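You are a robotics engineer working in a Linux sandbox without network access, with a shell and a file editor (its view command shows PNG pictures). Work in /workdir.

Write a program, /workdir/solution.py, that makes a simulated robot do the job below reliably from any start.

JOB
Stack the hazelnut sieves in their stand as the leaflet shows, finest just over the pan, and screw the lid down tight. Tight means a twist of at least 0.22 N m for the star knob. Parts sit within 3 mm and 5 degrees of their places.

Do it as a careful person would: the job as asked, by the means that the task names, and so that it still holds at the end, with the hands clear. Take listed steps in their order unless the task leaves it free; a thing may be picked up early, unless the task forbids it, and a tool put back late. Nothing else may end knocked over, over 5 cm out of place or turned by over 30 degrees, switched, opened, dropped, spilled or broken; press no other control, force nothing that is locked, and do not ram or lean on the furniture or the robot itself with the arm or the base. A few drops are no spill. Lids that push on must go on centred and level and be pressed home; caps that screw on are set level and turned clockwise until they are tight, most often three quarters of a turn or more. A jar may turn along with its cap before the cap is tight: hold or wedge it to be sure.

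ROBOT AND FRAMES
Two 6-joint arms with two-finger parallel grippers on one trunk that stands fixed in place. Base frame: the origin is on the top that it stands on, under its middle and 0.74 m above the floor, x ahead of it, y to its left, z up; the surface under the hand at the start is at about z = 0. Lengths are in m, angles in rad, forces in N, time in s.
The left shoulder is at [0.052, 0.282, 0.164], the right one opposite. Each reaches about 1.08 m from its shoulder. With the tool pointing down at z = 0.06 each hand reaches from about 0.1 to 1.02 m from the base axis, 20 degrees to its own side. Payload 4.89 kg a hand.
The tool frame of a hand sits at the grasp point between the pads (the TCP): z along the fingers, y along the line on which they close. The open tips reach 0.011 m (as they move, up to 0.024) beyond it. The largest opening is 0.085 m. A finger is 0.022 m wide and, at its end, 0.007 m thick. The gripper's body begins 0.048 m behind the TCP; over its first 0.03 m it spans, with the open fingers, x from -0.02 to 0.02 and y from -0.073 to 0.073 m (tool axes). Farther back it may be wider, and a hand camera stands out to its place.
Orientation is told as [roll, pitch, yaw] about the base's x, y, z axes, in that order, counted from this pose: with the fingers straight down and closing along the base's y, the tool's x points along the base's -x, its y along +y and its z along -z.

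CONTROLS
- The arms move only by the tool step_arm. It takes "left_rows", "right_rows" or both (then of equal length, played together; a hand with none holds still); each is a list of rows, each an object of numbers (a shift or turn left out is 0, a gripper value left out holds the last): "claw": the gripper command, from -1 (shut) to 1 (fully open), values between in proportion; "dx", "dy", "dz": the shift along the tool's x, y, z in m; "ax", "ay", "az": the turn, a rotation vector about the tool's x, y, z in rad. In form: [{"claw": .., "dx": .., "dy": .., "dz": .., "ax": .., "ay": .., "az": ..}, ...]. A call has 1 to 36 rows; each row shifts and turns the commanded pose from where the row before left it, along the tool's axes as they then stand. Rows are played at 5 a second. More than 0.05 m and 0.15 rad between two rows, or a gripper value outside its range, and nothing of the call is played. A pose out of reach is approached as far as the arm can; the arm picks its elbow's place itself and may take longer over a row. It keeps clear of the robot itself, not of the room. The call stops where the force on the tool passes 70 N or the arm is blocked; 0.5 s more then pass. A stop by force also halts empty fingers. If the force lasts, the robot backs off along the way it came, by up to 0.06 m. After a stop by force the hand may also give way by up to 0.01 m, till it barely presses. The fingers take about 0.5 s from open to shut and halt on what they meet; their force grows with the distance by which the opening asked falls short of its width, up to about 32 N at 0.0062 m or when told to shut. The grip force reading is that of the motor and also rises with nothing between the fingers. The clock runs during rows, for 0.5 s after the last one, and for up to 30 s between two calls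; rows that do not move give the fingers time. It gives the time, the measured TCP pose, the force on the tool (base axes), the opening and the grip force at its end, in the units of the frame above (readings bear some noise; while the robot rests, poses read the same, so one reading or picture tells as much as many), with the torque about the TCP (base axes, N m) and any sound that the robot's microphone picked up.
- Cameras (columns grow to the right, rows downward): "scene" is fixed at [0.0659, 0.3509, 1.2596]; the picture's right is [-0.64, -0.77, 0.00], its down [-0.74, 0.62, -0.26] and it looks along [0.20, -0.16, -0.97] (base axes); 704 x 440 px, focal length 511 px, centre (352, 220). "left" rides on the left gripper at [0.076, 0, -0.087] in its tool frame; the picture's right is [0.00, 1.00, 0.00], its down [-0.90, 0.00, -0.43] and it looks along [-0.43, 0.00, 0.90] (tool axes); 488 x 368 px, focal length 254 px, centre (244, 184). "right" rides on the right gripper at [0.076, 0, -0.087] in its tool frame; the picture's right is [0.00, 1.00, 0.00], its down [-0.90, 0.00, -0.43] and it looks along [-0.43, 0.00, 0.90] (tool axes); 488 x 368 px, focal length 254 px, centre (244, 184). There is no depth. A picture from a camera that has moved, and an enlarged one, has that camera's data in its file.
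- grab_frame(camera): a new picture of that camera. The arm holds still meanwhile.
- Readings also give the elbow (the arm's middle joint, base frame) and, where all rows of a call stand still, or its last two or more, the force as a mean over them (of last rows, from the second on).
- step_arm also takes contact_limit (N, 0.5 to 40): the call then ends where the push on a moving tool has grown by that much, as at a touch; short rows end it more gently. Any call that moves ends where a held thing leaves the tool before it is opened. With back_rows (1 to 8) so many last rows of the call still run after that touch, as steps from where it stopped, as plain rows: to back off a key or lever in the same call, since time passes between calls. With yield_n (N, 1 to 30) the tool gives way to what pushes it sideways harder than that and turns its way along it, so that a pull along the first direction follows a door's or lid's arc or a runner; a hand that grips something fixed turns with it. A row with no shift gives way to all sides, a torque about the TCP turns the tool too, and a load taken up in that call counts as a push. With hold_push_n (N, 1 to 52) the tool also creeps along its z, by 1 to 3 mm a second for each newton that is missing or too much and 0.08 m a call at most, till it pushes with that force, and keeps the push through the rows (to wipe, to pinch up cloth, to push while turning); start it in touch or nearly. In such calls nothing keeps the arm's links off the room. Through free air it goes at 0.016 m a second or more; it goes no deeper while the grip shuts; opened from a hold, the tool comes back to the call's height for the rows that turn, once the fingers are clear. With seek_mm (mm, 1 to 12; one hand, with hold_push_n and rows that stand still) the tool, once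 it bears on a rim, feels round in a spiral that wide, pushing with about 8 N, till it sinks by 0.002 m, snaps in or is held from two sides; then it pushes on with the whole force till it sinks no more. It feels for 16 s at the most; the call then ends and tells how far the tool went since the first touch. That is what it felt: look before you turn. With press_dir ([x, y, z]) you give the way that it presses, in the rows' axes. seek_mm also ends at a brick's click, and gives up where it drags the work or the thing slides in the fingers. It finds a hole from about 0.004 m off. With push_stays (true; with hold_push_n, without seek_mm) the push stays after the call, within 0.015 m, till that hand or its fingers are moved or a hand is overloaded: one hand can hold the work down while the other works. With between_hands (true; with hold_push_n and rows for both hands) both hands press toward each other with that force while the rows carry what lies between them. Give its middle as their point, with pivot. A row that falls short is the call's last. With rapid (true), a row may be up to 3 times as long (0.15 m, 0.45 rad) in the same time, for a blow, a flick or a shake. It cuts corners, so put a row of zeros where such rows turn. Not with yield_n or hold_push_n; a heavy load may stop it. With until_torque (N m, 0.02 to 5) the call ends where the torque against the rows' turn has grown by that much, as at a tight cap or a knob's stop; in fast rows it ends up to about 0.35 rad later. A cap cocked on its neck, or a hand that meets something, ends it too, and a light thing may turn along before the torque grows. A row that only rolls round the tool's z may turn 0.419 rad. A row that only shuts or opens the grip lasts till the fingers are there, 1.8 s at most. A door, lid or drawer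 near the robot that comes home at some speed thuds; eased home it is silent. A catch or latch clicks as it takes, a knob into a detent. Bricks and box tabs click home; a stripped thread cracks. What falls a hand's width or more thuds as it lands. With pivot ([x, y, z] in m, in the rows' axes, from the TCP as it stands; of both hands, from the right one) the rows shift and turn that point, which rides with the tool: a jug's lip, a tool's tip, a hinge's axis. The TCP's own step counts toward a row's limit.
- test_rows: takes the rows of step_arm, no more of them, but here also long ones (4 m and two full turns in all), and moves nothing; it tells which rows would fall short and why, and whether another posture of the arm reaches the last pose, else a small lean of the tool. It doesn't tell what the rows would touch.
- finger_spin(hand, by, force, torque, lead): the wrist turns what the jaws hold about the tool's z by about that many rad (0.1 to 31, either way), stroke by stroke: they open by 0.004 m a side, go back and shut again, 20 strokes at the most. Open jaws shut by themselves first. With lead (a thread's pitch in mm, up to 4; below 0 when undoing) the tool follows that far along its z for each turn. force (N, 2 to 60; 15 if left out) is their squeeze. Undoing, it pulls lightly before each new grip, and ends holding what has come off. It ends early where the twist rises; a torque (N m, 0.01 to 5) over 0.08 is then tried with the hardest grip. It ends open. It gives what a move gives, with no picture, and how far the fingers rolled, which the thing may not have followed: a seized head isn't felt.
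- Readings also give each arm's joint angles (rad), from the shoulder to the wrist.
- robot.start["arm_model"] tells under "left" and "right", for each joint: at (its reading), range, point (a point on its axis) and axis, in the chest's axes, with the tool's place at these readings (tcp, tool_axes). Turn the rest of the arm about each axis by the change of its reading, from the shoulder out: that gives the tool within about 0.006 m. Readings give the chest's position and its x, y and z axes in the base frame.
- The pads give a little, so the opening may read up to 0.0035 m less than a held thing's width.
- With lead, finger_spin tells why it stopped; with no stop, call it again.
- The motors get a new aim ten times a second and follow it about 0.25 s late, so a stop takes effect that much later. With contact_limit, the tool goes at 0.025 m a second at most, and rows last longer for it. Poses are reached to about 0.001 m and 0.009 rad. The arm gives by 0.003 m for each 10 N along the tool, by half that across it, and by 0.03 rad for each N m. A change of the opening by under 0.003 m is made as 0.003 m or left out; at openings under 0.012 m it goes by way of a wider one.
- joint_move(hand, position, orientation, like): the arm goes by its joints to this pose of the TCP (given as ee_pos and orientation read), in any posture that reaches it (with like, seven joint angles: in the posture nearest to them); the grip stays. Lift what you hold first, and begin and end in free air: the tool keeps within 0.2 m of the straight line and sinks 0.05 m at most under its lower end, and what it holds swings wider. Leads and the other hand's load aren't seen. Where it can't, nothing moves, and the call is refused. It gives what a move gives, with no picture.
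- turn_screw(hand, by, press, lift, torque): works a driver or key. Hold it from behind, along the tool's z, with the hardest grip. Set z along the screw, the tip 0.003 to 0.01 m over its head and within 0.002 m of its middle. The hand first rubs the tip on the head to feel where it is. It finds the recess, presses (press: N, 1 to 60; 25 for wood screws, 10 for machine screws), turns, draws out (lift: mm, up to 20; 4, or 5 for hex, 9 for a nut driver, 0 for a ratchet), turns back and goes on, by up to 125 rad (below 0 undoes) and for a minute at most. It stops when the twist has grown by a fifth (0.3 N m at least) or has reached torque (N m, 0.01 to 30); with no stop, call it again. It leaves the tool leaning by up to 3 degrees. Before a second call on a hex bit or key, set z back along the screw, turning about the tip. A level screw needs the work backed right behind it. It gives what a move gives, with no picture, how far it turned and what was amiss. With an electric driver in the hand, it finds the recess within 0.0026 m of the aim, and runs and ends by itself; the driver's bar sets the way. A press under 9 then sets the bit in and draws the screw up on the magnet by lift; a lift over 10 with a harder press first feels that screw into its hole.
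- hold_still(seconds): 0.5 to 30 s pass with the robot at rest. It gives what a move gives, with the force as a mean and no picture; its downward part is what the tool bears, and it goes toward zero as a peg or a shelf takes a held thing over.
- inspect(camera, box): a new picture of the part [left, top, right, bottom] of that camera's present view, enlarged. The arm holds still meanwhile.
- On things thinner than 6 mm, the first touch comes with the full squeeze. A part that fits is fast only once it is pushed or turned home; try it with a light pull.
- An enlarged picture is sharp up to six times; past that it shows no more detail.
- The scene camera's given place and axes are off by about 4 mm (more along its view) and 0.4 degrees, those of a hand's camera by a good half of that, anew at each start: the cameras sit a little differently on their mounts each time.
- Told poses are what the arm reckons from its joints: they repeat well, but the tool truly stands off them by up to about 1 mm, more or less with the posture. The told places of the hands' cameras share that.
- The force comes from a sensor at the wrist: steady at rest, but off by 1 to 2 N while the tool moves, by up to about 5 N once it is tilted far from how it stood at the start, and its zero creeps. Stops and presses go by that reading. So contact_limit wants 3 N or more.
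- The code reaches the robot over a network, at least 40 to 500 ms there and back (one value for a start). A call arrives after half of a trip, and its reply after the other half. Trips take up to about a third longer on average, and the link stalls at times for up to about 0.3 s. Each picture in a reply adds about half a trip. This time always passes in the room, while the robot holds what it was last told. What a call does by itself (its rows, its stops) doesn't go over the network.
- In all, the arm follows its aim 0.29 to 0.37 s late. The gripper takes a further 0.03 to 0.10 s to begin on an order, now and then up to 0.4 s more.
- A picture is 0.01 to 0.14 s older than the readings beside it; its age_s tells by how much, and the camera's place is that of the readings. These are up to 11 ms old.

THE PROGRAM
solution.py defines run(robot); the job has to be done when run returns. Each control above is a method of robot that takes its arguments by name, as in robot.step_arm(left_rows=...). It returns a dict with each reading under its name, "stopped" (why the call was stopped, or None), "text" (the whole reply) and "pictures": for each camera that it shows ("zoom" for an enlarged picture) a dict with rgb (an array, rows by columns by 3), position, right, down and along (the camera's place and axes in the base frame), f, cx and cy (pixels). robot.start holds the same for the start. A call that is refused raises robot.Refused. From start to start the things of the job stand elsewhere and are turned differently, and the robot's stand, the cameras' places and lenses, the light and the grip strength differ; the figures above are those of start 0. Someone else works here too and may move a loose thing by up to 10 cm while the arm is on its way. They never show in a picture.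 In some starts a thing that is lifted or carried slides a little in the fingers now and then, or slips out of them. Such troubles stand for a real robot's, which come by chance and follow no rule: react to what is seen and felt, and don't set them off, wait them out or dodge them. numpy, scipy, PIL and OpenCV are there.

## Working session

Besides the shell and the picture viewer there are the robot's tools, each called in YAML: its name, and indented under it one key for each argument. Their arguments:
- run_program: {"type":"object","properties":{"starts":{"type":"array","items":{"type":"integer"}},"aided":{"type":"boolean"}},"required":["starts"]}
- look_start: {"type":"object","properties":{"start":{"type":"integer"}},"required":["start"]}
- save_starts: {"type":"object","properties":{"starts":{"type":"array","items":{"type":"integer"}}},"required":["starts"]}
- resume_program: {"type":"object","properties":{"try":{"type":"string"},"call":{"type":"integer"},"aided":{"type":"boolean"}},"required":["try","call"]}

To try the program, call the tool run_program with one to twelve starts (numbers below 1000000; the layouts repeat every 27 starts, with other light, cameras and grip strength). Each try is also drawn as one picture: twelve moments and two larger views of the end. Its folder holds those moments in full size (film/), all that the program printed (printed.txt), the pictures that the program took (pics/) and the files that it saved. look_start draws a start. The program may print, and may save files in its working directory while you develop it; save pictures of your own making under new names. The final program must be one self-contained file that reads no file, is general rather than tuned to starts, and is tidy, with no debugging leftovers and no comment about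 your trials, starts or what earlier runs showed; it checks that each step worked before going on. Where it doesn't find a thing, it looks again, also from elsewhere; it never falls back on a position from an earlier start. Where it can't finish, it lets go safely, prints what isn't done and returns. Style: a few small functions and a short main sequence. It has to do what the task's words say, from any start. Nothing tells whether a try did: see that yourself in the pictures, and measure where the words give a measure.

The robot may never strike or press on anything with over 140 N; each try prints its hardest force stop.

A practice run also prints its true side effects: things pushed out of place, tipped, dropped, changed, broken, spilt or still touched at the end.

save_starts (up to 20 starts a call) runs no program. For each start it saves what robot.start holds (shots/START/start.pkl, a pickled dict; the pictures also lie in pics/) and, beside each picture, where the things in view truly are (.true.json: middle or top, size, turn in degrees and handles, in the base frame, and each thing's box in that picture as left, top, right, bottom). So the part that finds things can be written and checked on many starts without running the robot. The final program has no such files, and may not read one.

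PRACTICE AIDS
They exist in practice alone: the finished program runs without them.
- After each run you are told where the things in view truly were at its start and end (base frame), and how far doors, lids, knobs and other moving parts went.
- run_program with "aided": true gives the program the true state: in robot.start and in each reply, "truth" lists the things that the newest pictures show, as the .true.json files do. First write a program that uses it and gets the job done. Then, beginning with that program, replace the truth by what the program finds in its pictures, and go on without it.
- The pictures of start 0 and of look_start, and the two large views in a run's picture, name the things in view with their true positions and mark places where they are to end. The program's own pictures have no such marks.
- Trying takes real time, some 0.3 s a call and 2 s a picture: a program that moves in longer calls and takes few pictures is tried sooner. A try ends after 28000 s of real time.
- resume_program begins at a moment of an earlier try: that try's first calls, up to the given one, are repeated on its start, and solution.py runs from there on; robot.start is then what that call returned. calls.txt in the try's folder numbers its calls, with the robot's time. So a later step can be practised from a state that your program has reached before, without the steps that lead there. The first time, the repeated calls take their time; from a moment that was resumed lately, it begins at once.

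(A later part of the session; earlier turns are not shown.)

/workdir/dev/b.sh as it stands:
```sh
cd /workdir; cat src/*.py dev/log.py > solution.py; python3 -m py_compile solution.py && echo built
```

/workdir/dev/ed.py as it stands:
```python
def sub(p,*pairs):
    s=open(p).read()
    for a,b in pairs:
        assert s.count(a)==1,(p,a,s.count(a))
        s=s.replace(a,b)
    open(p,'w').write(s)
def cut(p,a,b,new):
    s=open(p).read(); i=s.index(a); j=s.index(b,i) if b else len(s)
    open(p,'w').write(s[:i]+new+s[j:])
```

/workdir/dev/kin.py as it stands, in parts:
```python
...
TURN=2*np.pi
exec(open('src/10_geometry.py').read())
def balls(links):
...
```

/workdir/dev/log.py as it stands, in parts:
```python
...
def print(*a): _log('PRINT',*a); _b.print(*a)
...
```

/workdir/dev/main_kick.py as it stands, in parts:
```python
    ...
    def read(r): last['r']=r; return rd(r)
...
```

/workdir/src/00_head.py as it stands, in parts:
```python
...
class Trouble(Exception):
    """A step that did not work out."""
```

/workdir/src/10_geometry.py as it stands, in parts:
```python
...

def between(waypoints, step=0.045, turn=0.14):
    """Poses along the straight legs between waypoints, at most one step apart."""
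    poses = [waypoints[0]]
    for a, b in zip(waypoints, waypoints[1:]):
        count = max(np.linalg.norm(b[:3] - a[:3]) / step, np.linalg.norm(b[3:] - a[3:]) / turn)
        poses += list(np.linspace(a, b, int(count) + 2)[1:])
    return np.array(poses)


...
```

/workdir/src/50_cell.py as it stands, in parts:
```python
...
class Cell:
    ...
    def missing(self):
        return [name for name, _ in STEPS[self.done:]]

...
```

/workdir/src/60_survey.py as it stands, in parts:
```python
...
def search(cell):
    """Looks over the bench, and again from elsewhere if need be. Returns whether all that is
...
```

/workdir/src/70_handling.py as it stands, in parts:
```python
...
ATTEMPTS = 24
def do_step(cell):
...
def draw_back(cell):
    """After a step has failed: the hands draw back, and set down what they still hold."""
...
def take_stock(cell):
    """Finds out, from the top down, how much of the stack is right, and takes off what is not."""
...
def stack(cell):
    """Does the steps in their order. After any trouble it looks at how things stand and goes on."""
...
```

```bash
cd /workdir && cat src/70_handling.py src/80_main.py; cat dev/log.py
```

```text
# ---------------------------------------------------------------- taking and placing

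BITE = 0.013    # how far beyond the TCP the shut pads bite
GAP = 0.035     # height over its seat at which a part is lined up
FALLEN = 0.45   # tilt from which on a part has to be stood up again
YAWS = np.arange(24) * TURN / 24
LEANS = np.arange(-5, 6) * 0.2


def examine(arm, name, guess, play, pivot=None):
    """The pose of the part as a new picture shows it; it has to be near the guess."""
    picture = arm.look()
    for wider in (1, 2):
        found, share = fit(picture, name, guess, wider * play, pivot)
        if share > 0.4:
            return found
    raise Trouble('it is not where it was')


def fallen_knob(at, tip, yaw=0., twist=0.):
    turned = chain(pose(roll=tip, yaw=yaw), pose(yaw=twist))
    return KNOB.resting(turned + pose(*at[:2]) - KNOB.middle(turned))


def stances(shape, at):
    """Ways in which a part may lie near that pose, as (pose, play, handicap), the likeliest first."""
    spin = 3.4 / shape.symmetry if shape.symmetry else 0
    yield at, pose(0.03, 0.03, yaw=spin), 0
    yield at, pose(0.06, 0.06, yaw=spin), 0
    if shape is KNOB:
        yield fallen_knob(at, np.pi), pose(0.03, 0.03, yaw=spin), 0
        for angles in itertools.product((0.77, np.pi / 2), YAWS[::2], (0, TURN / 12)):
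            yield fallen_knob(at, *angles), pose(0.012, 0.012, 0.002, 0.15, 0.15, 0.3), 0.1
    else:
        yield raised(at, 0.01), pose(0.025, 0.025, 0.012, 0.35, 0.35, spin / 4), 0.15


def identify(arm, name, at):
    """How the part lies, which may be askew after a fall, as a new picture shows it."""
    picture, best, best_share = arm.look(), None, 0.4
    for guess, play, handicap in stances(SHAPES[name], at):
        found, share = fit(picture, name, guess, play)
        if share - handicap > best_share:
            best, best_share = found, share - handicap
        if best_share > 0.78:
            break
    if best is None:
        raise Trouble('it is not where it was')
    return best


def check_hold(arm):
    """Measures how the part sits in the fingers, since it may have slid, and returns its pose."""
    shape, up = SHAPES[arm.load], axes(arm.gripped)[:, 2]
    pivot = chain(arm.pose, pose(z=-BITE, pitch=np.arctan2(up[0], up[2])))
    sway = (0, 0.1) if shape is KNOB else (0.1, 0.2)
    play = pose(0.005, 0.003, 0.01, *sway, 0.05 * shape.symmetry)
    guess = raised(chain(arm.pose, arm.gripped), arm.bias)
    found = raised(examine(arm, arm.load, guess, play, pivot), -arm.bias)
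    arm.held = chain(inverse(arm.pose), found)
    return found


def grips(shape, at):
    """Ways to take a part, as (cost, pose of the hand): best along its axis and square to it."""
    radius, height = shape.grip
    x, y, z = backed(at, height)[:3]
    up = axes(at)[:, 2]
    sloping = np.hypot(up[0], up[1]) > 0.1
    for yaw, lean, side in itertools.product(YAWS, LEANS, {radius, -radius}):
        hand = pose(x, y, max(z, height) + 0.004 * abs(np.sin(lean)), pitch=lean,
                    yaw=yaw + (np.arctan2(up[1], up[0]) if sloping else at[5]))
        _, across, along = np.clip(up @ axes(hand), -1, 1)
        cost = 6 * np.arccos(along) + 15 * abs(across) + 2 * abs(np.sin(yaw * shape.symmetry / 2))
        yield cost, chain(hand, pose(0, side, BITE))


def hover(cell, shape, at):
    """Brings the hand that suits best over the part. Returns its arm and the pose to grip from."""
    return cell.approach(cell.arms, list(grips(shape, at)), lambda hand: backed(hand, HOVER),
                         shape.opening, spared=at)


def take(cell, name):
    """Picks up a part, looking again on the way in case it has been moved. Returns the arm."""
    if not cell.loose[name]:
        raise Trouble('it is not in sight')
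    shape, at = SHAPES[name], cell.loose[name][0]
    cell.doubted.append(at)
    arm, hand = hover(cell, shape, at)
    at[:] = identify(arm, name, at)
    arm, hand = hover(cell, shape, at)
    arm.go(hand, step=0.005, contact_limit=8)
    if apart(at, examine(arm, name, at, pose(0.008, 0.008))) > 0.005:
        raise Trouble('it has moved')
    arm.grip(0)
    if arm.opening < shape.width / 2 or arm.opening > shape.width + 0.007:
        raise Trouble('the fingers missed it')
    cell.doubted.pop()
    arm.load, arm.bias = name, 0.
    arm.held = arm.gripped = chain(inverse(arm.pose), cell.loose[name].pop(0))
    arm.bias = check_hold(arm)[2] - at[2]
    retreat(arm)
    return arm


def retreat(arm):
    """Draws the hand back the way it came: along itself from the bench, upward from the stand."""
    arm.go(backed(arm.aim, HOVER) if arm.pose[2] < 0.05 else raised(arm.aim, HOVER))


def let_go(arm):
    opening, arm.load = SHAPES[arm.load].opening, None
    arm.grip(opening)
    retreat(arm)


def lower(arm, hand):
    """Lowers the held part gently, with the hand to about that pose. Returns whether it has touched."""
    return bool(arm.move(raised(hand, 0.012), step=0.003, contact_limit=4)
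                or arm.move(raised(hand, -0.01), step=0.001, contact_limit=3))


def set_down(cell, arm):
    """Sets the held part down on a free spot, as near to upright as the hand can turn it."""
    name, shape, handy = arm.load, SHAPES[arm.load], (0.42, cell.stand[1] + arm.side * 0.3)
    need = max(np.hypot(x, y) + radius for x, y, radius in shape.discs) + 0.015
    spots = [spot for spot in GRID[::8, ::8].reshape(-1, 2) if room_at(cell, spot) > need]
    spots.sort(key=lambda spot: apart(spot, handy) - 2 * min(room_at(cell, spot), 0.1))
    options = []
    for spot, lean, yaw in itertools.product(spots[:12:3], LEANS, YAWS[::2]):
        part = np.r_[spot, chain(pose(pitch=lean, yaw=yaw), arm.held)[2:]]
        options.append((8 * tilt(part), chain(shape.resting(part), inverse(arm.held))))
    _, hand = cell.approach([arm], options, lambda hand: backed(hand, HOVER), shape.opening)
    lower(arm, hand)
    let_go(arm)
    part = chain(hand, arm.held)
    cell.loose[name].insert(0, pose(*shape.middle(part)[:2], yaw=part[5]))


def fetch(cell, name):
    """Takes a part the right way up. Returns the arm that holds it."""
    for _ in range(6):
        arm = take(cell, name)
        if tilt(check_hold(arm)) < FALLEN:
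            return arm
        set_down(cell, arm)
    raise Trouble('it does not stay upright')


def seated(shape, at, seat, slack=0.004):
    height = at[2] - seat[2]
    return apart(at, seat) < 0.004 and -0.004 < height < slack - shape.discs[0, 2] * tilt(at)


def put(cell, arm, seat):
    """Lowers the held part by touch, and lets go only once it is down on the seat."""
    def over(height):
        return chain(raised(seat, height), inverse(arm.held))

    shape, lift = SHAPES[arm.load], ROD_TOP + 0.04 - seat[2]
    yaws = YAWS[::12] if shape is LID else YAWS
    options = [(0., chain(seat + pose(yaw=yaw), inverse(arm.held))) for yaw in yaws]
    _, hand = cell.approach([arm], options, lambda hand: raised(hand, lift), shape.opening, cell.stand)
    seat, cell.shaken = chain(hand, arm.held), True
    if lift > 0.1:
        check_hold(arm)
    for again in (False, True):
        arm.go(over(GAP))
        check_hold(arm)
        arm.go(over(GAP))
        touched = lower(arm, over(0))
        if arm.load in ('pan', 'knob'):    # the stand bears a push; the loose stack does not
            arm.push_home(seek=again or shape is KNOB)
        if seated(shape, check_hold(arm), seat, slack=0.003) and touched:
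            return let_go(arm)
    raise Trouble('it does not go down on its seat')


def near_seat(arm, name, seat):
    """The pose of the part on or askew over its seat, as the hand above it sees it; or None."""
    picture, shape = arm.look(), SHAPES[name]
    turn = 0.1 * shape.symmetry
    for guess, play in ((seat, pose(0.005, 0.005, 0.008, 0.08, 0.08, turn)),
                        (raised(seat, 0.007), pose(0.02, 0.02, 0.014, 0.25, 0.25, turn))):
        found, share = fit(picture, name, guess, play)
        if share > {RING: 0.72, LID: 0.64, KNOB: 0.56}[shape]:
            return found
    return None


# ---------------------------------------------------------------- stacking

ATTEMPTS = 24


def do_step(cell):
    name, place = STEPS[cell.done]
    arm = fetch(cell, name)
    seat = chain(arm.stand, place)
    put(cell, arm, seat)
    found = near_seat(arm, name, seat)
    if found is None or not seated(SHAPES[name], found, seat):
        raise Trouble('it has not stayed on its seat')
    cell.done, cell.shaken = cell.done + 1, False


def draw_back(cell):
    """After a step has failed: the hands draw back, and set down what they still hold."""
    cell.shunned.append(cell.choice)
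    for arm in cell.arms:
        if not arm.load:
            arm.grip(max(arm.opening, 0.02) + 0.01)
        if arm.pose[2] < 0.05:
            arm.move(backed(arm.pose, HOVER), step=0.005, contact_limit=20)
        elif apart(arm.pose, cell.stand) < 0.1 and arm.pose[2] < TRAVEL:
            arm.move(raised(arm.pose, TRAVEL - arm.pose[2]), step=0.005, contact_limit=20)
        if arm.load:
            set_down(cell, arm)


def take_stock(cell):
    """Finds out, from the top down, how much of the stack is right, and takes off what is not."""
    top = STEPS[cell.done][1][2] + 0.01
    for cell.done in range(cell.done, -1, -1):
        name, place = STEPS[cell.done]
        arm, _ = hover(cell, SHAPES[name], chain(cell.stand, pose(*place[:2], top)))
        found = near_seat(arm, name, chain(arm.stand, place))
        if found is None:
            continue
        if seated(SHAPES[name], found, chain(arm.stand, place)):
            cell.done += 1
            break
        cell.loose[name].insert(0, found)
        set_down(cell, take(cell, name))
    cell.shaken = False


def stack(cell):
    """Does the steps in their order. After any trouble it looks at how things stand and goes on."""
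    for attempt in range(ATTEMPTS):
        try:
            if attempt:
                draw_back(cell)
                if cell.shaken or not search(cell):
                    take_stock(cell)
                    search(cell)
            while cell.missing():
                do_step(cell)
            return
        except Trouble as trouble:
            print(f'Trouble at step {cell.done + 1}: {trouble}.')
    raise Trouble('the stack could not be built')


# ---------------------------------------------------------------- screwing down

def spin(arm, rod, turned, angle):
    """Turns the knob on that rod on by the angle at most. Returns how far, and whether it is tight."""
    foot = max(THREAD_START - THREAD_PITCH * turned / TURN, KNOB_SEAT + 0.001)
    hand = chain(arm.stand, pose(0, rod, foot + KNOB.grip[1] + BITE))
    hand[5] = arm.heading(hand[None])[0][0]
    arm.go(raised(hand, 0.045), hand, opening=KNOB.opening)
    reply = arm.call(arm.robot.finger_spin, hand=arm.name, by=angle, force=15, torque=TIGHT,
                     lead=1000 * THREAD_PITCH)
    arm.grip(KNOB.opening)
    arm.go(raised(arm.aim, 0.045))
    return reply['fingers rolled'], 'twist' in (reply['stopped'] or '')


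def screw_down(cell):
    """Runs the knobs down in turn, so that the lid stays level, till neither goes any further."""
    arm = min(cell.arms, key=lambda arm: apart(arm.pose, cell.stand))
    cell.park(cell.other(arm))
    cell.travel(arm, raised(arm.stand, TRAVEL), opening=KNOB.opening)
    turned = dict.fromkeys(RODS, 0.)
    for _ in range(16):
        done = True
        for rod in RODS:
            rolled, tight = spin(arm, rod, turned[rod], float(np.clip(30 - turned[rod], 3, 15)))
            turned[rod] += rolled
            done = done and tight and rolled < 0.6
        if done:
            return
    raise Trouble('the knobs do not get tight')


def check_knobs(cell):
    for rod in RODS:
        arm, _ = hover(cell, KNOB, chain(cell.stand, pose(0, rod, THREAD_START)))
        seat = chain(arm.stand, pose(0, rod, KNOB_SEAT))
        if not seated(KNOB, examine(arm, 'knob', seat, pose(0.004, 0.004, 0.009, yaw=0.6)), seat):
            raise Trouble('a knob is tight but does not seem to be down on the lid')


# ---------------------------------------------------------------- the job

def withdraw(cell):
    """Puts down whatever is still held and takes the hands away."""
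    try:
        if cell.missing():
            draw_back(cell)
        for arm in cell.arms:
            cell.park(arm)
    except Trouble as trouble:
        print(f'The hands may not be clear: {trouble}.')


def run(robot):
    cell = Cell(robot)
    try:
        search(cell)
        for arm in cell.arms:
            measure_stand(cell, arm)
        stack(cell)
        screw_down(cell)
        check_knobs(cell)
        print('The sieves are stacked and the lid is tight.')
    except Trouble as trouble:
        left_out = ', '.join(cell.missing()) or 'nothing'
        print(f'Not done: {trouble}. Not in the stand: {left_out}. The lid is not known to be tight.')
    if cell.stand is not None:
        withdraw(cell)


import warnings as _w; _w.simplefilter('ignore')
import builtins as _b, traceback as _tb, sys as _s, pickle as _pk
np.set_printoptions(precision=4,suppress=True,linewidth=200)
_f=open('log.txt','w'); _T=[0.]; _N=[1]; _fits=[]
def _log(*a): _b.print('%6.1f'%_T[0],*a,file=_f,flush=True)
def print(*a): _log('PRINT',*a); _b.print(*a)
_call=Arm.call
def _c(self,control,**k):
    z0=self.pose.copy(); ld=self.load
    try: r=_call(self,control,**k); _T[0]=r['time']
    except Trouble as e: _log('   LOST',ld,self.name,z0[:3],'->',self.pose[:3],len(list(k.values())[0]),e); raise
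    o={a:b for a,b in k.items() if not a.endswith('rows')}
    heard=[l for l in r['text'].split('\n') if 'heard' in l]
    if r['stopped'] or o or heard:
        _log('   ',self.name,{a:(np.round(b,2).tolist() if not isinstance(b,str) else b) for a,b in o.items()},'->',self.pose,'op %.4f'%self.opening,'F',np.round(r[self.name+'_contact_force'],1),(r['stopped'] or '')[:60],heard or '',r.get('fingers rolled',''))
    return r
Arm.call=_c
_look=Arm.look
def _l(self):
    p=_look(self); _N[0]+=1; p.n=_N[0]; p.hand=self.pose.copy(); p.opening=self.opening; p.arm=self.name; return p
Arm.look=_l
_fit=fit
def fit(picture,name,guess,play,pivot=None):
    f,q=_fit(picture,name,guess,play,pivot)
    who='<'.join([n for n in [_s._getframe(i).f_code.co_name for i in (1,2,3)] if n not in('examine','fit')][:2])
    _fits.append(dict(n=picture.n,name=name,guess=guess.copy(),play=play,pivot=pivot,found=f.copy(),q=q,hand=picture.hand,opening=picture.opening,mount=picture.mount,who=who))
    many='identify' in who and name=='knob' and play[3]>0
    if many: _fits.pop()
    if name!='stand' and not many: _log('  fit#%d'%picture.n,who,name,'q %.2f'%q,f,'d',np.round((f-guess)*1000,1),'op %.4f'%picture.opening)
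    return f,q
_np=note_parts
def note_parts(cell,pictures):
    r=_np(cell,pictures); _log('parts',r,{n:[a[[0,1,5]].round(3).tolist() for a in v] for n,v in cell.loose.items() if v}); return r
_ms=measure_stand
def measure_stand(cell,arm):
    _ms(cell,arm); _log('calib',arm.name,arm.mount,arm.stand[[0,1,5]])
_ch=Cell.approach
def _cho(self,*a,**k):
    arm,at=_ch(self,*a,**k); _log('approach',arm.name,at); return arm,at
Cell.approach=_cho
_re=Arm.reaches
def _rea(self,*w):
    ok=_re(self,*w)
    if not ok: _log('   unreachable',self.name,len(w),w[-1])
    return ok
Arm.reaches=_rea
_id=identify
def identify(arm,name,at):
    import time; t=time.process_time(); f=_id(arm,name,at); _log('identified',name,f,'tilt %.2f'%tilt(f),'%.1f s'%(time.process_time()-t))
    _fits.append(dict(_fits[-1],found=f.copy(),guess=at.copy(),who='identified')); return f
_run=run
def run(robot):
    try: _run(robot)
    except Exception: _log(_tb.format_exc()); _b.print('CRASH, see log')
    _log('END'); _pk.dump(_fits,open('fits.pkl','wb'))
```

```bash
cd /workdir && cp -r src src_bak3 && cat > /tmp/e1.py <<'EOF'
exec(open('dev/ed.py').read())
sub('src/10_geometry.py',("def between(waypoints, step=0.045, turn=0.14):","def between(waypoints, step=0.045, turn=0.11):"))
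sub('src/80_main.py',("ATTEMPTS = 24\n","ATTEMPTS = 8    # at any one step\n")) if 'ATTEMPTS = 24' in open('src/80_main.py').read() else sub('src/70_handling.py',("ATTEMPTS = 24\n","ATTEMPTS = 8    # at any one step\n"))
EOF
python3 /tmp/e1.py; grep -n "ATTEMPTS\|def stack" -r src; cat dev/ed.py; cat dev/t44.py; cat dev/t49.py
```

```text
src/70_handling.py:194:ATTEMPTS = 8    # at any one step
src/70_handling.py:239:def stack(cell):
src/70_handling.py:241:    for attempt in range(ATTEMPTS):
def sub(p,*pairs):
    s=open(p).read()
    for a,b in pairs:
        assert s.count(a)==1,(p,a,s.count(a))
        s=s.replace(a,b)
    open(p,'w').write(s)
def cut(p,a,b,new):
    s=open(p).read(); i=s.index(a); j=s.index(b,i) if b else len(s)
    open(p,'w').write(s[:i]+new+s[j:])
import re,glob,sys,numpy as np
num=lambda s:np.array([float(x) for x in re.findall(r'-?\d+\.?\d*(?:e-?\d+)?',s)])
Z=dict(pan=.03,red=.062,yellow=.094,green=.126,blue=.158,lid=.19,knob=.2135)
for d in [g for a in sys.argv[1:] for g in sorted(glob.glob('runs/'+a+'*'))]:
    L=open(d+'/log.txt').read().split('\n'); out=[]; last=None
    for i,l in enumerate(L):
        m=re.search(r'check_hold<put (\w+) q (\S+) \[(.*?)\]',l)
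        if not m or not ('hold_push' in L[i-1] or 'contact_limit' in L[i-1]): continue
        v=num(m[3]); n=m[1]; h=v[2]-Z[n]+(.017 if n=='knob' else .06)*np.hypot(v[3],v[4])
        hp=num(re.search(r'-> \[(.*?)\]',L[i-1])[1]); F=num(re.search(r'F \[(.*?)\]',L[i-1])[1])
        out.append(('%s%s '%(n[:2],'(%.1f)'%np.hypot(hp[3],hp[4]) if n=='knob' else '') if last is None else '')+'%.1f'%(h*1000)+('/%.0fN'%F[2] if n=='knob' else '')); last=n
        if 'in_place' in L[i+1] or 'PRINT' in L[i+1]: last=None; out.append('|')
    print(d[5:],' '.join(out))
exec(open('dev/sf.py').read().split("if __name__")[0])
num=lambda s:np.array([float(x) for x in re.findall(r'-?\d+\.?\d*(?:e-?\d+)?',s)])
ORD=RINGS+('lid',); ims=[]
def mask(P,name,at):
    pts=np.r_[SHAPES[name].points, circle(.0615,.008),circle(.0555,0.)] if name!='lid' else np.r_[circle(.0615,.0105),circle(.0615,.008),circle(.0555,0.)]
    cv2.fillConvexPoly(P.free,cv2.convexHull(P.pixels(carry(at,pts)).round().astype(np.int32)),0)
for d in [g for a in sys.argv[1:] for g in sorted(glob.glob('runs/'+a+'*'))]:
    L=open(d+'/log.txt').read().split('\n'); st={l.split()[2]:num(l.split(']')[1]) for l in L if ' calib ' in l}
    FS={F['n']:F for F in fitsof(d)}; seen=set(); bias=0
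    for n,F in sorted(FS.items()):
        name=F['name']
        if F['who'].startswith('check_hold<take'): bias=F['found'][2]-F['guess'][2]
        if not F['who'].startswith('check_hold<put') or name=='knob' or name in seen: continue
        k=ORD.index(name); z=PLATE_TOP+k*NESTING
        if abs(F['found'][2]-z-.035)>.006: continue
        seen.add(name); arm='left' if 'left' in handpics(d)[n] else 'right'; s=st[arm]; P=picof(d,F); mask(P,name,F['found'])
        sup='stand' if k==0 else ORD[k-1]; g=pose(s[0],s[1],bias+(0 if k==0 else z-NESTING),yaw=s[2])
        f,q=fit(P,sup,g,pose(.004,.004)); f2,q2=fit(P,sup,g,pose(.004,.004,.004))
        i=next(j for j,l in enumerate(L) if 'fit#%d '%n in l); nxt=[l for l in L[i+1:i+5] if '->' in l]; hp=[num(re.search(r'-> \[(.*?)\]',l)[1])[:3] for l in nxt]
        T=np.round(s[:2],2)
        print(d[5:],'%-6s %-5s'%(name,arm),'yaw %5.2f'%F['hand'][5],'aim-true',np.round((s[:2]-T)*1000,1),'sup-aim',np.round((f-g)[:2]*1000,1),'q %.2f'%q,'| zfree',np.round((f2-g)[:3]*1000,1),'%.2f'%q2,'bias %.1f'%(bias*1000),('push %s'%np.round((hp[2]-hp[1])*1000,1)) if k==0 and len(hp)>2 else '')
        if len(ims)<6:
            P.rgb=(P.rgb*(.5+.5*P.free[...,None])).astype(np.uint8); ims.append(draw(P,sup,f))
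mont(ims,'dev/o.png',3,600,452)
```

```bash
cd /workdir && cat > /tmp/e2.py <<'EOF'
exec(open('dev/ed.py').read())
cut('src/70_handling.py','def stack(cell):',None,'''def stack(cell):
    """Does the steps in their order. After any trouble it looks at how things stand and goes on."""
    failed_at = []
    while cell.missing():
        step = cell.done + 1
        try:
            if failed_at:
                draw_back(cell)
                if cell.shaken or not search(cell):
                    take_stock(cell)
                    search(cell)
            while cell.missing():
                step = cell.done + 1
                do_step(cell)
        except Trouble as trouble:
            print(f'Trouble at step {step}: {trouble}.')
            failed_at.append(step)
            if failed_at.count(step) == ATTEMPTS:
                raise Trouble(f'step {step} fails again and again') from trouble


''')
EOF
python3 /tmp/e2.py; tail -30 src/70_handling.py; head -5 src/80_main.py; sh dev/b.sh; python3 -c "import solution" ; rm -f log.txt
```

```text
            continue
        if seated(SHAPES[name], found, chain(arm.stand, place)):
            cell.done += 1
            break
        cell.loose[name].insert(0, found)
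        set_down(cell, take(cell, name))
    cell.shaken = False


def stack(cell):
    """Does the steps in their order. After any trouble it looks at how things stand and goes on."""
    failed_at = []
    while cell.missing():
        step = cell.done + 1
        try:
            if failed_at:
                draw_back(cell)
                if cell.shaken or not search(cell):
                    take_stock(cell)
                    search(cell)
            while cell.missing():
                step = cell.done + 1
                do_step(cell)
        except Trouble as trouble:
            print(f'Trouble at step {step}: {trouble}.')
            failed_at.append(step)
            if failed_at.count(step) == ATTEMPTS:
                raise Trouble(f'step {step} fails again and again') from trouble


# ---------------------------------------------------------------- screwing down

def spin(arm, rod, turned, angle):
    """Turns the knob on that rod on by the angle at most. Returns how far, and whether it is tight."""
    foot = max(THREAD_START - THREAD_PITCH * turned / TURN, KNOB_SEAT + 0.001)
built
```

run_program:
  starts: [200,201,202,203,204,205,206,207,208,209,210,211]

```text
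start 200: the program ran to its end; ended at 988 s after 437 calls; force stops 0; side effects: none; picture: runs/046_start200/film.png
truly, at the start (base frame, m): sieve pan middle [0.508, -0.456, 0.02], turned -154.0 degrees; red sieve middle [0.529, -0.162, 0.02], turned -180.0 degrees; yellow sieve middle [0.296, 0.444, 0.02], turned -149.0 degrees; green sieve middle [0.247, -0.289, 0.02], turned 86.0 degrees; blue sieve middle [0.197, 0.073, 0.02], turned 78.0 degrees; sieve lid middle [0.482, 0.171, 0.019], turned -73.0 degrees; star knob middle [0.372, -0.306, 0.01], turned -91.0 degrees; star knob middle [0.489, -0.327, 0.01], turned -163.0 degrees; leaflet middle [0.688, 0.18, 0.133], turned -92.0 degrees
truly, at the end (base frame, m): sieve pan middle [0.38, -0.03, 0.05], turned -64.0 degrees; red sieve middle [0.38, -0.031, 0.082], turned -136.0 degrees; yellow sieve middle [0.38, -0.031, 0.114], turned -132.0 degrees; green sieve middle [0.38, -0.03, 0.146], turned 161.0 degrees; blue sieve middle [0.38, -0.03, 0.178], turned 77.0 degrees; sieve lid middle [0.379, -0.029, 0.209], turned -90.0 degrees; star knob middle [0.38, 0.048, 0.216], turned -45.0 degrees; star knob middle [0.38, -0.108, 0.216], turned -166.0 degrees
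Trouble at step 6: it does not go down on its seat.
Trouble at step 6: the left arm did not arrive: stopped in row 14 (left hand): the force on the tool changed by as much as was asked; the commanded pose now lies on the row's line, as far along as the tool got.
Trouble at step 6: it does not go down on its seat.
The sieves are stacked and the lid is tight.

start 201: the program ran to its end; ended at 826 s after 293 calls; force stops 0; side effects: none; picture: runs/046_start201/film.png
truly, at the start (base frame, m): sieve pan middle [0.393, -0.217, 0.02], turned 97.0 degrees; red sieve middle [0.581, -0.114, 0.02], turned -73.0 degrees; yellow sieve middle [0.233, 0.401, 0.02], turned 176.0 degrees; green sieve middle [0.208, 0.055, 0.02], turned -105.0 degrees; blue sieve middle [0.22, 0.227, 0.02], turned -117.0 degrees; sieve lid middle [0.434, 0.234, 0.019], turned 120.0 degrees; star knob middle [0.543, -0.321, 0.01], turned -127.0 degrees; star knob middle [0.14, -0.231, 0.01], turned -168.0 degrees; leaflet middle [0.668, 0.401, 0.133], turned -91.0 degrees
truly, at the end (base frame, m): sieve pan middle [0.379, 0.07, 0.05], turned 156.0 degrees; red sieve middle [0.38, 0.07, 0.082], turned -28.0 degrees; yellow sieve middle [0.38, 0.07, 0.114], turned 116.0 degrees; green sieve middle [0.38, 0.07, 0.146], turned -149.0 degrees; blue sieve middle [0.38, 0.07, 0.178], turned -176.0 degrees; sieve lid middle [0.379, 0.07, 0.209], turned -90.0 degrees; star knob middle [0.38, -0.008, 0.216], turned -105.0 degrees; star knob middle [0.38, 0.148, 0.216], turned 121.0 degrees; leaflet middle [0.668, 0.401, 0.133], turned -91.0 degrees
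The sieves are stacked and the lid is tight.

start 202: the program ran to its end; ended at 950 s after 357 calls; force stops 0; side effects: none; picture: runs/046_start202/film.png
truly, at the start (base frame, m): sieve pan middle [0.504, -0.392, 0.02], turned -72.0 degrees; red sieve middle [0.5, -0.046, 0.02], turned 47.0 degrees; yellow sieve middle [0.34, 0.486, 0.02], turned 83.0 degrees; green sieve middle [0.144, -0.024, 0.02], turned 96.0 degrees; blue sieve middle [0.193, 0.203, 0.02], turned -124.0 degrees; sieve lid middle [0.436, 0.226, 0.019], turned 73.0 degrees; star knob middle [0.343, -0.221, 0.01], turned 49.0 degrees; leaflet middle [0.645, 0.344, 0.133], turned -88.0 degrees
truly, at the end (base frame, m): sieve pan middle [0.329, 0.02, 0.05], turned 0.0 degrees; red sieve middle [0.329, 0.02, 0.082], turned 123.0 degrees; yellow sieve middle [0.33, 0.02, 0.114], turned -23.0 degrees; green sieve middle [0.33, 0.02, 0.146], turned 46.0 degrees; blue sieve middle [0.33, 0.02, 0.178], turned 177.0 degrees; sieve lid middle [0.33, 0.02, 0.209], turned 90.0 degrees; star knob middle [0.33, -0.058, 0.216], turned -48.0 degrees; star knob middle [0.33, 0.098, 0.216], turned 69.0 degrees; leaflet middle [0.645, 0.344, 0.133], turned -88.0 degrees
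Trouble at step 4: it does not go down on its seat.
The sieves are stacked and the lid is tight.

start 203: the program ran to its end; ended at 866 s after 297 calls; force stops 0; side effects: none; picture: runs/046_start203/film.png
truly, at the start (base frame, m): sieve pan middle [0.553, -0.419, 0.02], turned 65.0 degrees; red sieve middle [0.5, -0.092, 0.02], turned 118.0 degrees; yellow sieve middle [0.244, 0.432, 0.02], turned 178.0 degrees; green sieve middle [0.236, -0.193, 0.02], turned 172.0 degrees; blue sieve middle [0.143, 0.177, 0.02], turned -79.0 degrees; sieve lid middle [0.401, 0.222, 0.019], turned 64.0 degrees; star knob middle [0.209, -0.075, 0.01], turned 5.0 degrees; star knob middle [0.312, -0.335, 0.01], turned 15.0 degrees; leaflet middle [0.651, 0.397, 0.133], turned -94.0 degrees
truly, at the end (base frame, m): sieve pan middle [0.329, 0.02, 0.05], turned 140.0 degrees; red sieve middle [0.33, 0.02, 0.082], turned 164.0 degrees; yellow sieve middle [0.33, 0.02, 0.114], turned 38.0 degrees; green sieve middle [0.33, 0.02, 0.146], turned -143.0 degrees; blue sieve middle [0.33, 0.02, 0.178], turned -126.0 degrees; sieve lid middle [0.33, 0.02, 0.209], turned 90.0 degrees; star knob middle [0.33, 0.098, 0.216], turned 16.0 degrees; star knob middle [0.33, -0.058, 0.216], turned 7.0 degrees; leaflet middle [0.651, 0.397, 0.133], turned -94.0 degrees
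The sieves are stacked and the lid is tight.

start 204: the program ran to its end; ended at 784 s after 297 calls; force stops 0; side effects: none; picture: runs/046_start204/film.png
truly, at the start (base frame, m): sieve pan middle [0.5, -0.392, 0.02], turned 178.0 degrees; red sieve middle [0.526, -0.219, 0.02], turned 31.0 degrees; yellow sieve middle [0.335, 0.525, 0.02], turned -154.0 degrees; green sieve middle [0.221, -0.213, 0.02], turned -88.0 degrees; blue sieve middle [0.248, 0.1, 0.02], turned 12.0 degrees; sieve lid middle [0.479, 0.239, 0.019], turned 80.0 degrees; star knob middle [0.36, -0.174, 0.01], turned -130.0 degrees; star knob middle [0.234, -0.008, 0.01], turned 180.0 degrees; leaflet middle [0.691, 0.296, 0.133], turned -90.0 degrees
truly, at the end (base frame, m): sieve pan middle [0.379, 0.02, 0.05], turned 60.0 degrees; red sieve middle [0.379, 0.02, 0.082], turned 91.0 degrees; yellow sieve middle [0.379, 0.02, 0.114], turned 99.0 degrees; green sieve middle [0.379, 0.02, 0.146], turned -12.0 degrees; blue sieve middle [0.38, 0.02, 0.178], turned -6.0 degrees; sieve lid middle [0.379, 0.02, 0.209], turned 90.0 degrees; star knob middle [0.38, -0.058, 0.216], turned -101.0 degrees; star knob middle [0.38, 0.098, 0.216], turned 107.0 degrees
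The sieves are stacked and the lid is tight.

start 205: the program ran to its end; ended at 861 s after 311 calls; force stops 0; side effects: none; picture: runs/046_start205/film.png
truly, at the start (base frame, m): sieve pan middle [0.401, -0.401, 0.02], turned 33.0 degrees; red sieve middle [0.515, -0.101, 0.02], turned 149.0 degrees; yellow sieve middle [0.392, 0.4, 0.02], turned 110.0 degrees; green sieve middle [0.065, -0.242, 0.02], turned 52.0 degrees; blue sieve middle [0.209, 0.134, 0.02], turned -135.0 degrees; sieve lid middle [0.412, 0.142, 0.019], turned 117.0 degrees; star knob middle [0.298, -0.2, 0.01], turned -171.0 degrees; star knob middle [0.308, -0.262, 0.01], turned -97.0 degrees; leaflet middle [0.66, 0.252, 0.133], turned -90.0 degrees
truly, at the end (base frame, m): sieve pan middle [0.33, -0.08, 0.05], turned 124.0 degrees; red sieve middle [0.329, -0.08, 0.082], turned -166.0 degrees; yellow sieve middle [0.329, -0.08, 0.114], turned 5.0 degrees; green sieve middle [0.329, -0.079, 0.146], turned 83.0 degrees; blue sieve middle [0.33, -0.079, 0.178], turned -136.0 degrees; sieve lid middle [0.33, -0.08, 0.209], turned 90.0 degrees; star knob middle [0.33, -0.158, 0.216], turned 127.0 degrees; star knob middle [0.33, -0.002, 0.216], turned -171.0 degrees; leaflet middle [0.66, 0.252, 0.133], turned -90.0 degrees
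The sieves are stacked and the lid is tight.

start 206: the program ran to its end; ended at 923 s after 364 calls; force stops 0; side effects: none; picture: runs/046_start206/film.png
truly, at the start (base frame, m): sieve pan middle [0.486, -0.274, 0.02], turned 173.0 degrees; red sieve middle [0.539, -0.009, 0.02], turned -177.0 degrees; yellow sieve middle [0.343, 0.415, 0.02], turned -180.0 degrees; blue sieve middle [0.256, 0.168, 0.02], turned -73.0 degrees; sieve lid middle [0.483, 0.218, 0.019], turned -88.0 degrees; star knob middle [0.364, -0.362, 0.01], turned -66.0 degrees; star knob middle [0.22, -0.085, 0.01], turned -114.0 degrees
truly, at the end (base frame, m): sieve pan middle [0.38, -0.03, 0.05], turned -126.0 degrees; red sieve middle [0.38, -0.03, 0.082], turned -117.0 degrees; yellow sieve middle [0.379, -0.03, 0.114], turned 109.0 degrees; green sieve middle [0.379, -0.029, 0.146], turned 165.0 degrees; blue sieve middle [0.379, -0.029, 0.178], turned -89.0 degrees; sieve lid middle [0.379, -0.029, 0.209], turned -90.0 degrees; star knob middle [0.38, -0.108, 0.216], turned -50.0 degrees; star knob middle [0.38, 0.048, 0.216], turned -130.0 degrees; leaflet middle [0.7, 0.324, 0.133], turned -94.0 degrees
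Trouble at step 3: it has slipped out of the fingers.
Trouble at step 4: it has slipped out of the fingers.
The sieves are stacked and the lid is tight.

start 207: the program ran to its end; ended at 942 s after 402 calls; force stops 0; side effects: none; picture: runs/046_start207/film.png
truly, at the start (base frame, m): sieve pan middle [0.323, -0.181, 0.02], turned 79.0 degrees; red sieve middle [0.521, -0.005, 0.02], turned -60.0 degrees; yellow sieve middle [0.339, 0.474, 0.02], turned -51.0 degrees; green sieve middle [0.154, -0.046, 0.02], turned -165.0 degrees; blue sieve middle [0.142, 0.219, 0.02], turned -7.0 degrees; sieve lid middle [0.411, 0.257, 0.019], turned -70.0 degrees; star knob middle [0.32, -0.334, 0.01], turned -178.0 degrees; star knob middle [0.501, -0.22, 0.01], turned -24.0 degrees; leaflet middle [0.652, 0.346, 0.133], turned -90.0 degrees
truly, at the end (base frame, m): sieve pan middle [0.33, 0.02, 0.05], turned 109.0 degrees; red sieve middle [0.33, 0.02, 0.082], turned -34.0 degrees; yellow sieve middle [0.331, 0.02, 0.114], turned -158.0 degrees; green sieve middle [0.33, 0.02, 0.146], turned 147.0 degrees; blue sieve middle [0.33, 0.02, 0.178], turned -41.0 degrees; sieve lid middle [0.329, 0.02, 0.209], turned -90.0 degrees; star knob middle [0.33, 0.098, 0.216], turned -172.0 degrees; star knob middle [0.33, -0.058, 0.216], turned 5.0 degrees; leaflet middle [0.652, 0.346, 0.133], turned -90.0 degrees
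Trouble at step 2: it does not go down on its seat.
Trouble at step 2: the right arm did not arrive: stopped in row 11 (right hand): the force on the tool changed by as much as was asked; the commanded pose now lies on the row's line, as far along as the tool got.
Trouble at step 7: it has slipped out of the fingers.
The sieves are stacked and the lid is tight.

start 208: the program ran to its end; ended at 821 s after 295 calls; force stops 0; side effects: none; picture: runs/046_start208/film.png
truly, at the start (base frame, m): sieve pan middle [0.672, -0.388, 0.02], turned 100.0 degrees; red sieve middle [0.58, -0.123, 0.02], turned 134.0 degrees; yellow sieve middle [0.29, 0.373, 0.02], turned -108.0 degrees; green sieve middle [0.238, -0.24, 0.02], turned 118.0 degrees; blue sieve middle [0.246, 0.149, 0.02], turned 34.0 degrees; sieve lid middle [0.473, 0.222, 0.019], turned -111.0 degrees; star knob middle [0.413, -0.197, 0.01], turned 20.0 degrees; star knob middle [0.301, -0.378, 0.01], turned 97.0 degrees; leaflet middle [0.706, 0.293, 0.133], turned -88.0 degrees
truly, at the end (base frame, m): sieve pan middle [0.38, -0.03, 0.05], turned 175.0 degrees; red sieve middle [0.38, -0.03, 0.082], turned 178.0 degrees; yellow sieve middle [0.38, -0.03, 0.114], turned 100.0 degrees; green sieve middle [0.38, -0.03, 0.146], turned -170.0 degrees; blue sieve middle [0.38, -0.03, 0.178], turned 18.0 degrees; sieve lid middle [0.38, -0.03, 0.209], turned -90.0 degrees; star knob middle [0.38, 0.048, 0.216], turned -62.0 degrees; star knob middle [0.38, -0.108, 0.216], turned 112.0 degrees; leaflet middle [0.706, 0.293, 0.133], turned -88.0 degrees
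The sieves are stacked and the lid is tight.

start 209: the program ran to its end; ended at 890 s after 323 calls; force stops 0; side effects: none; picture: runs/046_start209/film.png
truly, at the start (base frame, m): sieve pan middle [0.538, -0.262, 0.02], turned 141.0 degrees; red sieve middle [0.16, -0.028, 0.02], turned -47.0 degrees; yellow sieve middle [0.315, 0.523, 0.02], turned -96.0 degrees; green sieve middle [0.259, -0.237, 0.02], turned -27.0 degrees; blue sieve middle [0.303, 0.288, 0.02], turned -17.0 degrees; sieve lid middle [0.503, 0.249, 0.019], turned -86.0 degrees; star knob middle [0.548, -0.09, 0.01], turned -146.0 degrees; leaflet middle [0.712, 0.354, 0.133], turned -89.0 degrees
truly, at the end (base frame, m): sieve pan middle [0.38, 0.07, 0.05], turned 80.0 degrees; red sieve middle [0.379, 0.07, 0.082], turned -153.0 degrees; yellow sieve middle [0.379, 0.07, 0.114], turned 144.0 degrees; green sieve middle [0.379, 0.071, 0.146], turned 47.0 degrees; blue sieve middle [0.379, 0.07, 0.178], turned -63.0 degrees; sieve lid middle [0.379, 0.07, 0.209], turned -90.0 degrees; star knob middle [0.38, 0.148, 0.216], turned -113.0 degrees; star knob middle [0.38, -0.008, 0.216], turned -153.0 degrees
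Trouble at step 1: the right arm did not arrive: stopped in row 12 (right hand): the force on the tool changed by as much as was asked; the commanded pose now lies on the row's line, as far along as the tool got.
The sieves are stacked and the lid is tight.

start 210: the program ran to its end; ended at 860 s after 301 calls; force stops 0; side effects: none; picture: runs/046_start210/film.png
truly, at the start (base frame, m): sieve pan middle [0.525, -0.264, 0.02], turned 107.0 degrees; red sieve middle [0.521, -0.088, 0.02], turned -150.0 degrees; yellow sieve middle [0.274, 0.363, 0.02], turned -128.0 degrees; green sieve middle [0.209, -0.074, 0.02], turned -87.0 degrees; blue sieve middle [0.194, 0.12, 0.02], turned 3.0 degrees; sieve lid middle [0.492, 0.253, 0.019], turned -113.0 degrees; star knob middle [0.301, -0.311, 0.01], turned -14.0 degrees; star knob middle [0.377, -0.166, 0.01], turned -116.0 degrees
truly, at the end (base frame, m): sieve pan middle [0.379, 0.07, 0.05], turned 167.0 degrees; red sieve middle [0.379, 0.07, 0.082], turned -91.0 degrees; yellow sieve middle [0.38, 0.069, 0.114], turned 143.0 degrees; green sieve middle [0.38, 0.069, 0.146], turned -131.0 degrees; blue sieve middle [0.381, 0.069, 0.178], turned 5.0 degrees; sieve lid middle [0.38, 0.07, 0.209], turned -90.0 degrees; star knob middle [0.38, -0.008, 0.216], turned 10.0 degrees; star knob middle [0.38, 0.148, 0.216], turned -115.0 degrees; leaflet middle [0.705, 0.39, 0.133], turned -93.0 degrees
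The sieves are stacked and the lid is tight.

start 211: the program ran to its end; ended at 931 s after 364 calls; force stops 0; side effects: none; picture: runs/046_start211/film.png
truly, at the start (base frame, m): sieve pan middle [0.557, -0.259, 0.02], turned -100.0 degrees; red sieve middle [0.517, -0.017, 0.02], turned -177.0 degrees; yellow sieve middle [0.442, 0.614, 0.02], turned 34.0 degrees; green sieve middle [0.244, -0.066, 0.02], turned 46.0 degrees; blue sieve middle [0.257, 0.389, 0.02], turned -139.0 degrees; sieve lid middle [0.514, 0.292, 0.019], turned -93.0 degrees; star knob middle [0.097, -0.144, 0.01], turned 41.0 degrees; star knob middle [0.253, 0.088, 0.01], turned 109.0 degrees; leaflet middle [0.707, 0.483, 0.133], turned -91.0 degrees
truly, at the end (base frame, m): sieve pan middle [0.38, 0.17, 0.05], turned -40.0 degrees; red sieve middle [0.38, 0.17, 0.082], turned 109.0 degrees; yellow sieve middle [0.38, 0.17, 0.114], turned -72.0 degrees; green sieve middle [0.38, 0.17, 0.146], turned 1.0 degrees; blue sieve middle [0.379, 0.17, 0.178], turned 131.0 degrees; sieve lid middle [0.379, 0.17, 0.209], turned -90.0 degrees; star knob middle [0.38, 0.248, 0.216], turned 59.0 degrees; star knob middle [0.38, 0.092, 0.216], turned 74.0 degrees
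Trouble at step 2: it is not where it was.
Trouble at step 2: it has slipped out of the fingers.
The sieves are stacked and the lid is tight.
```

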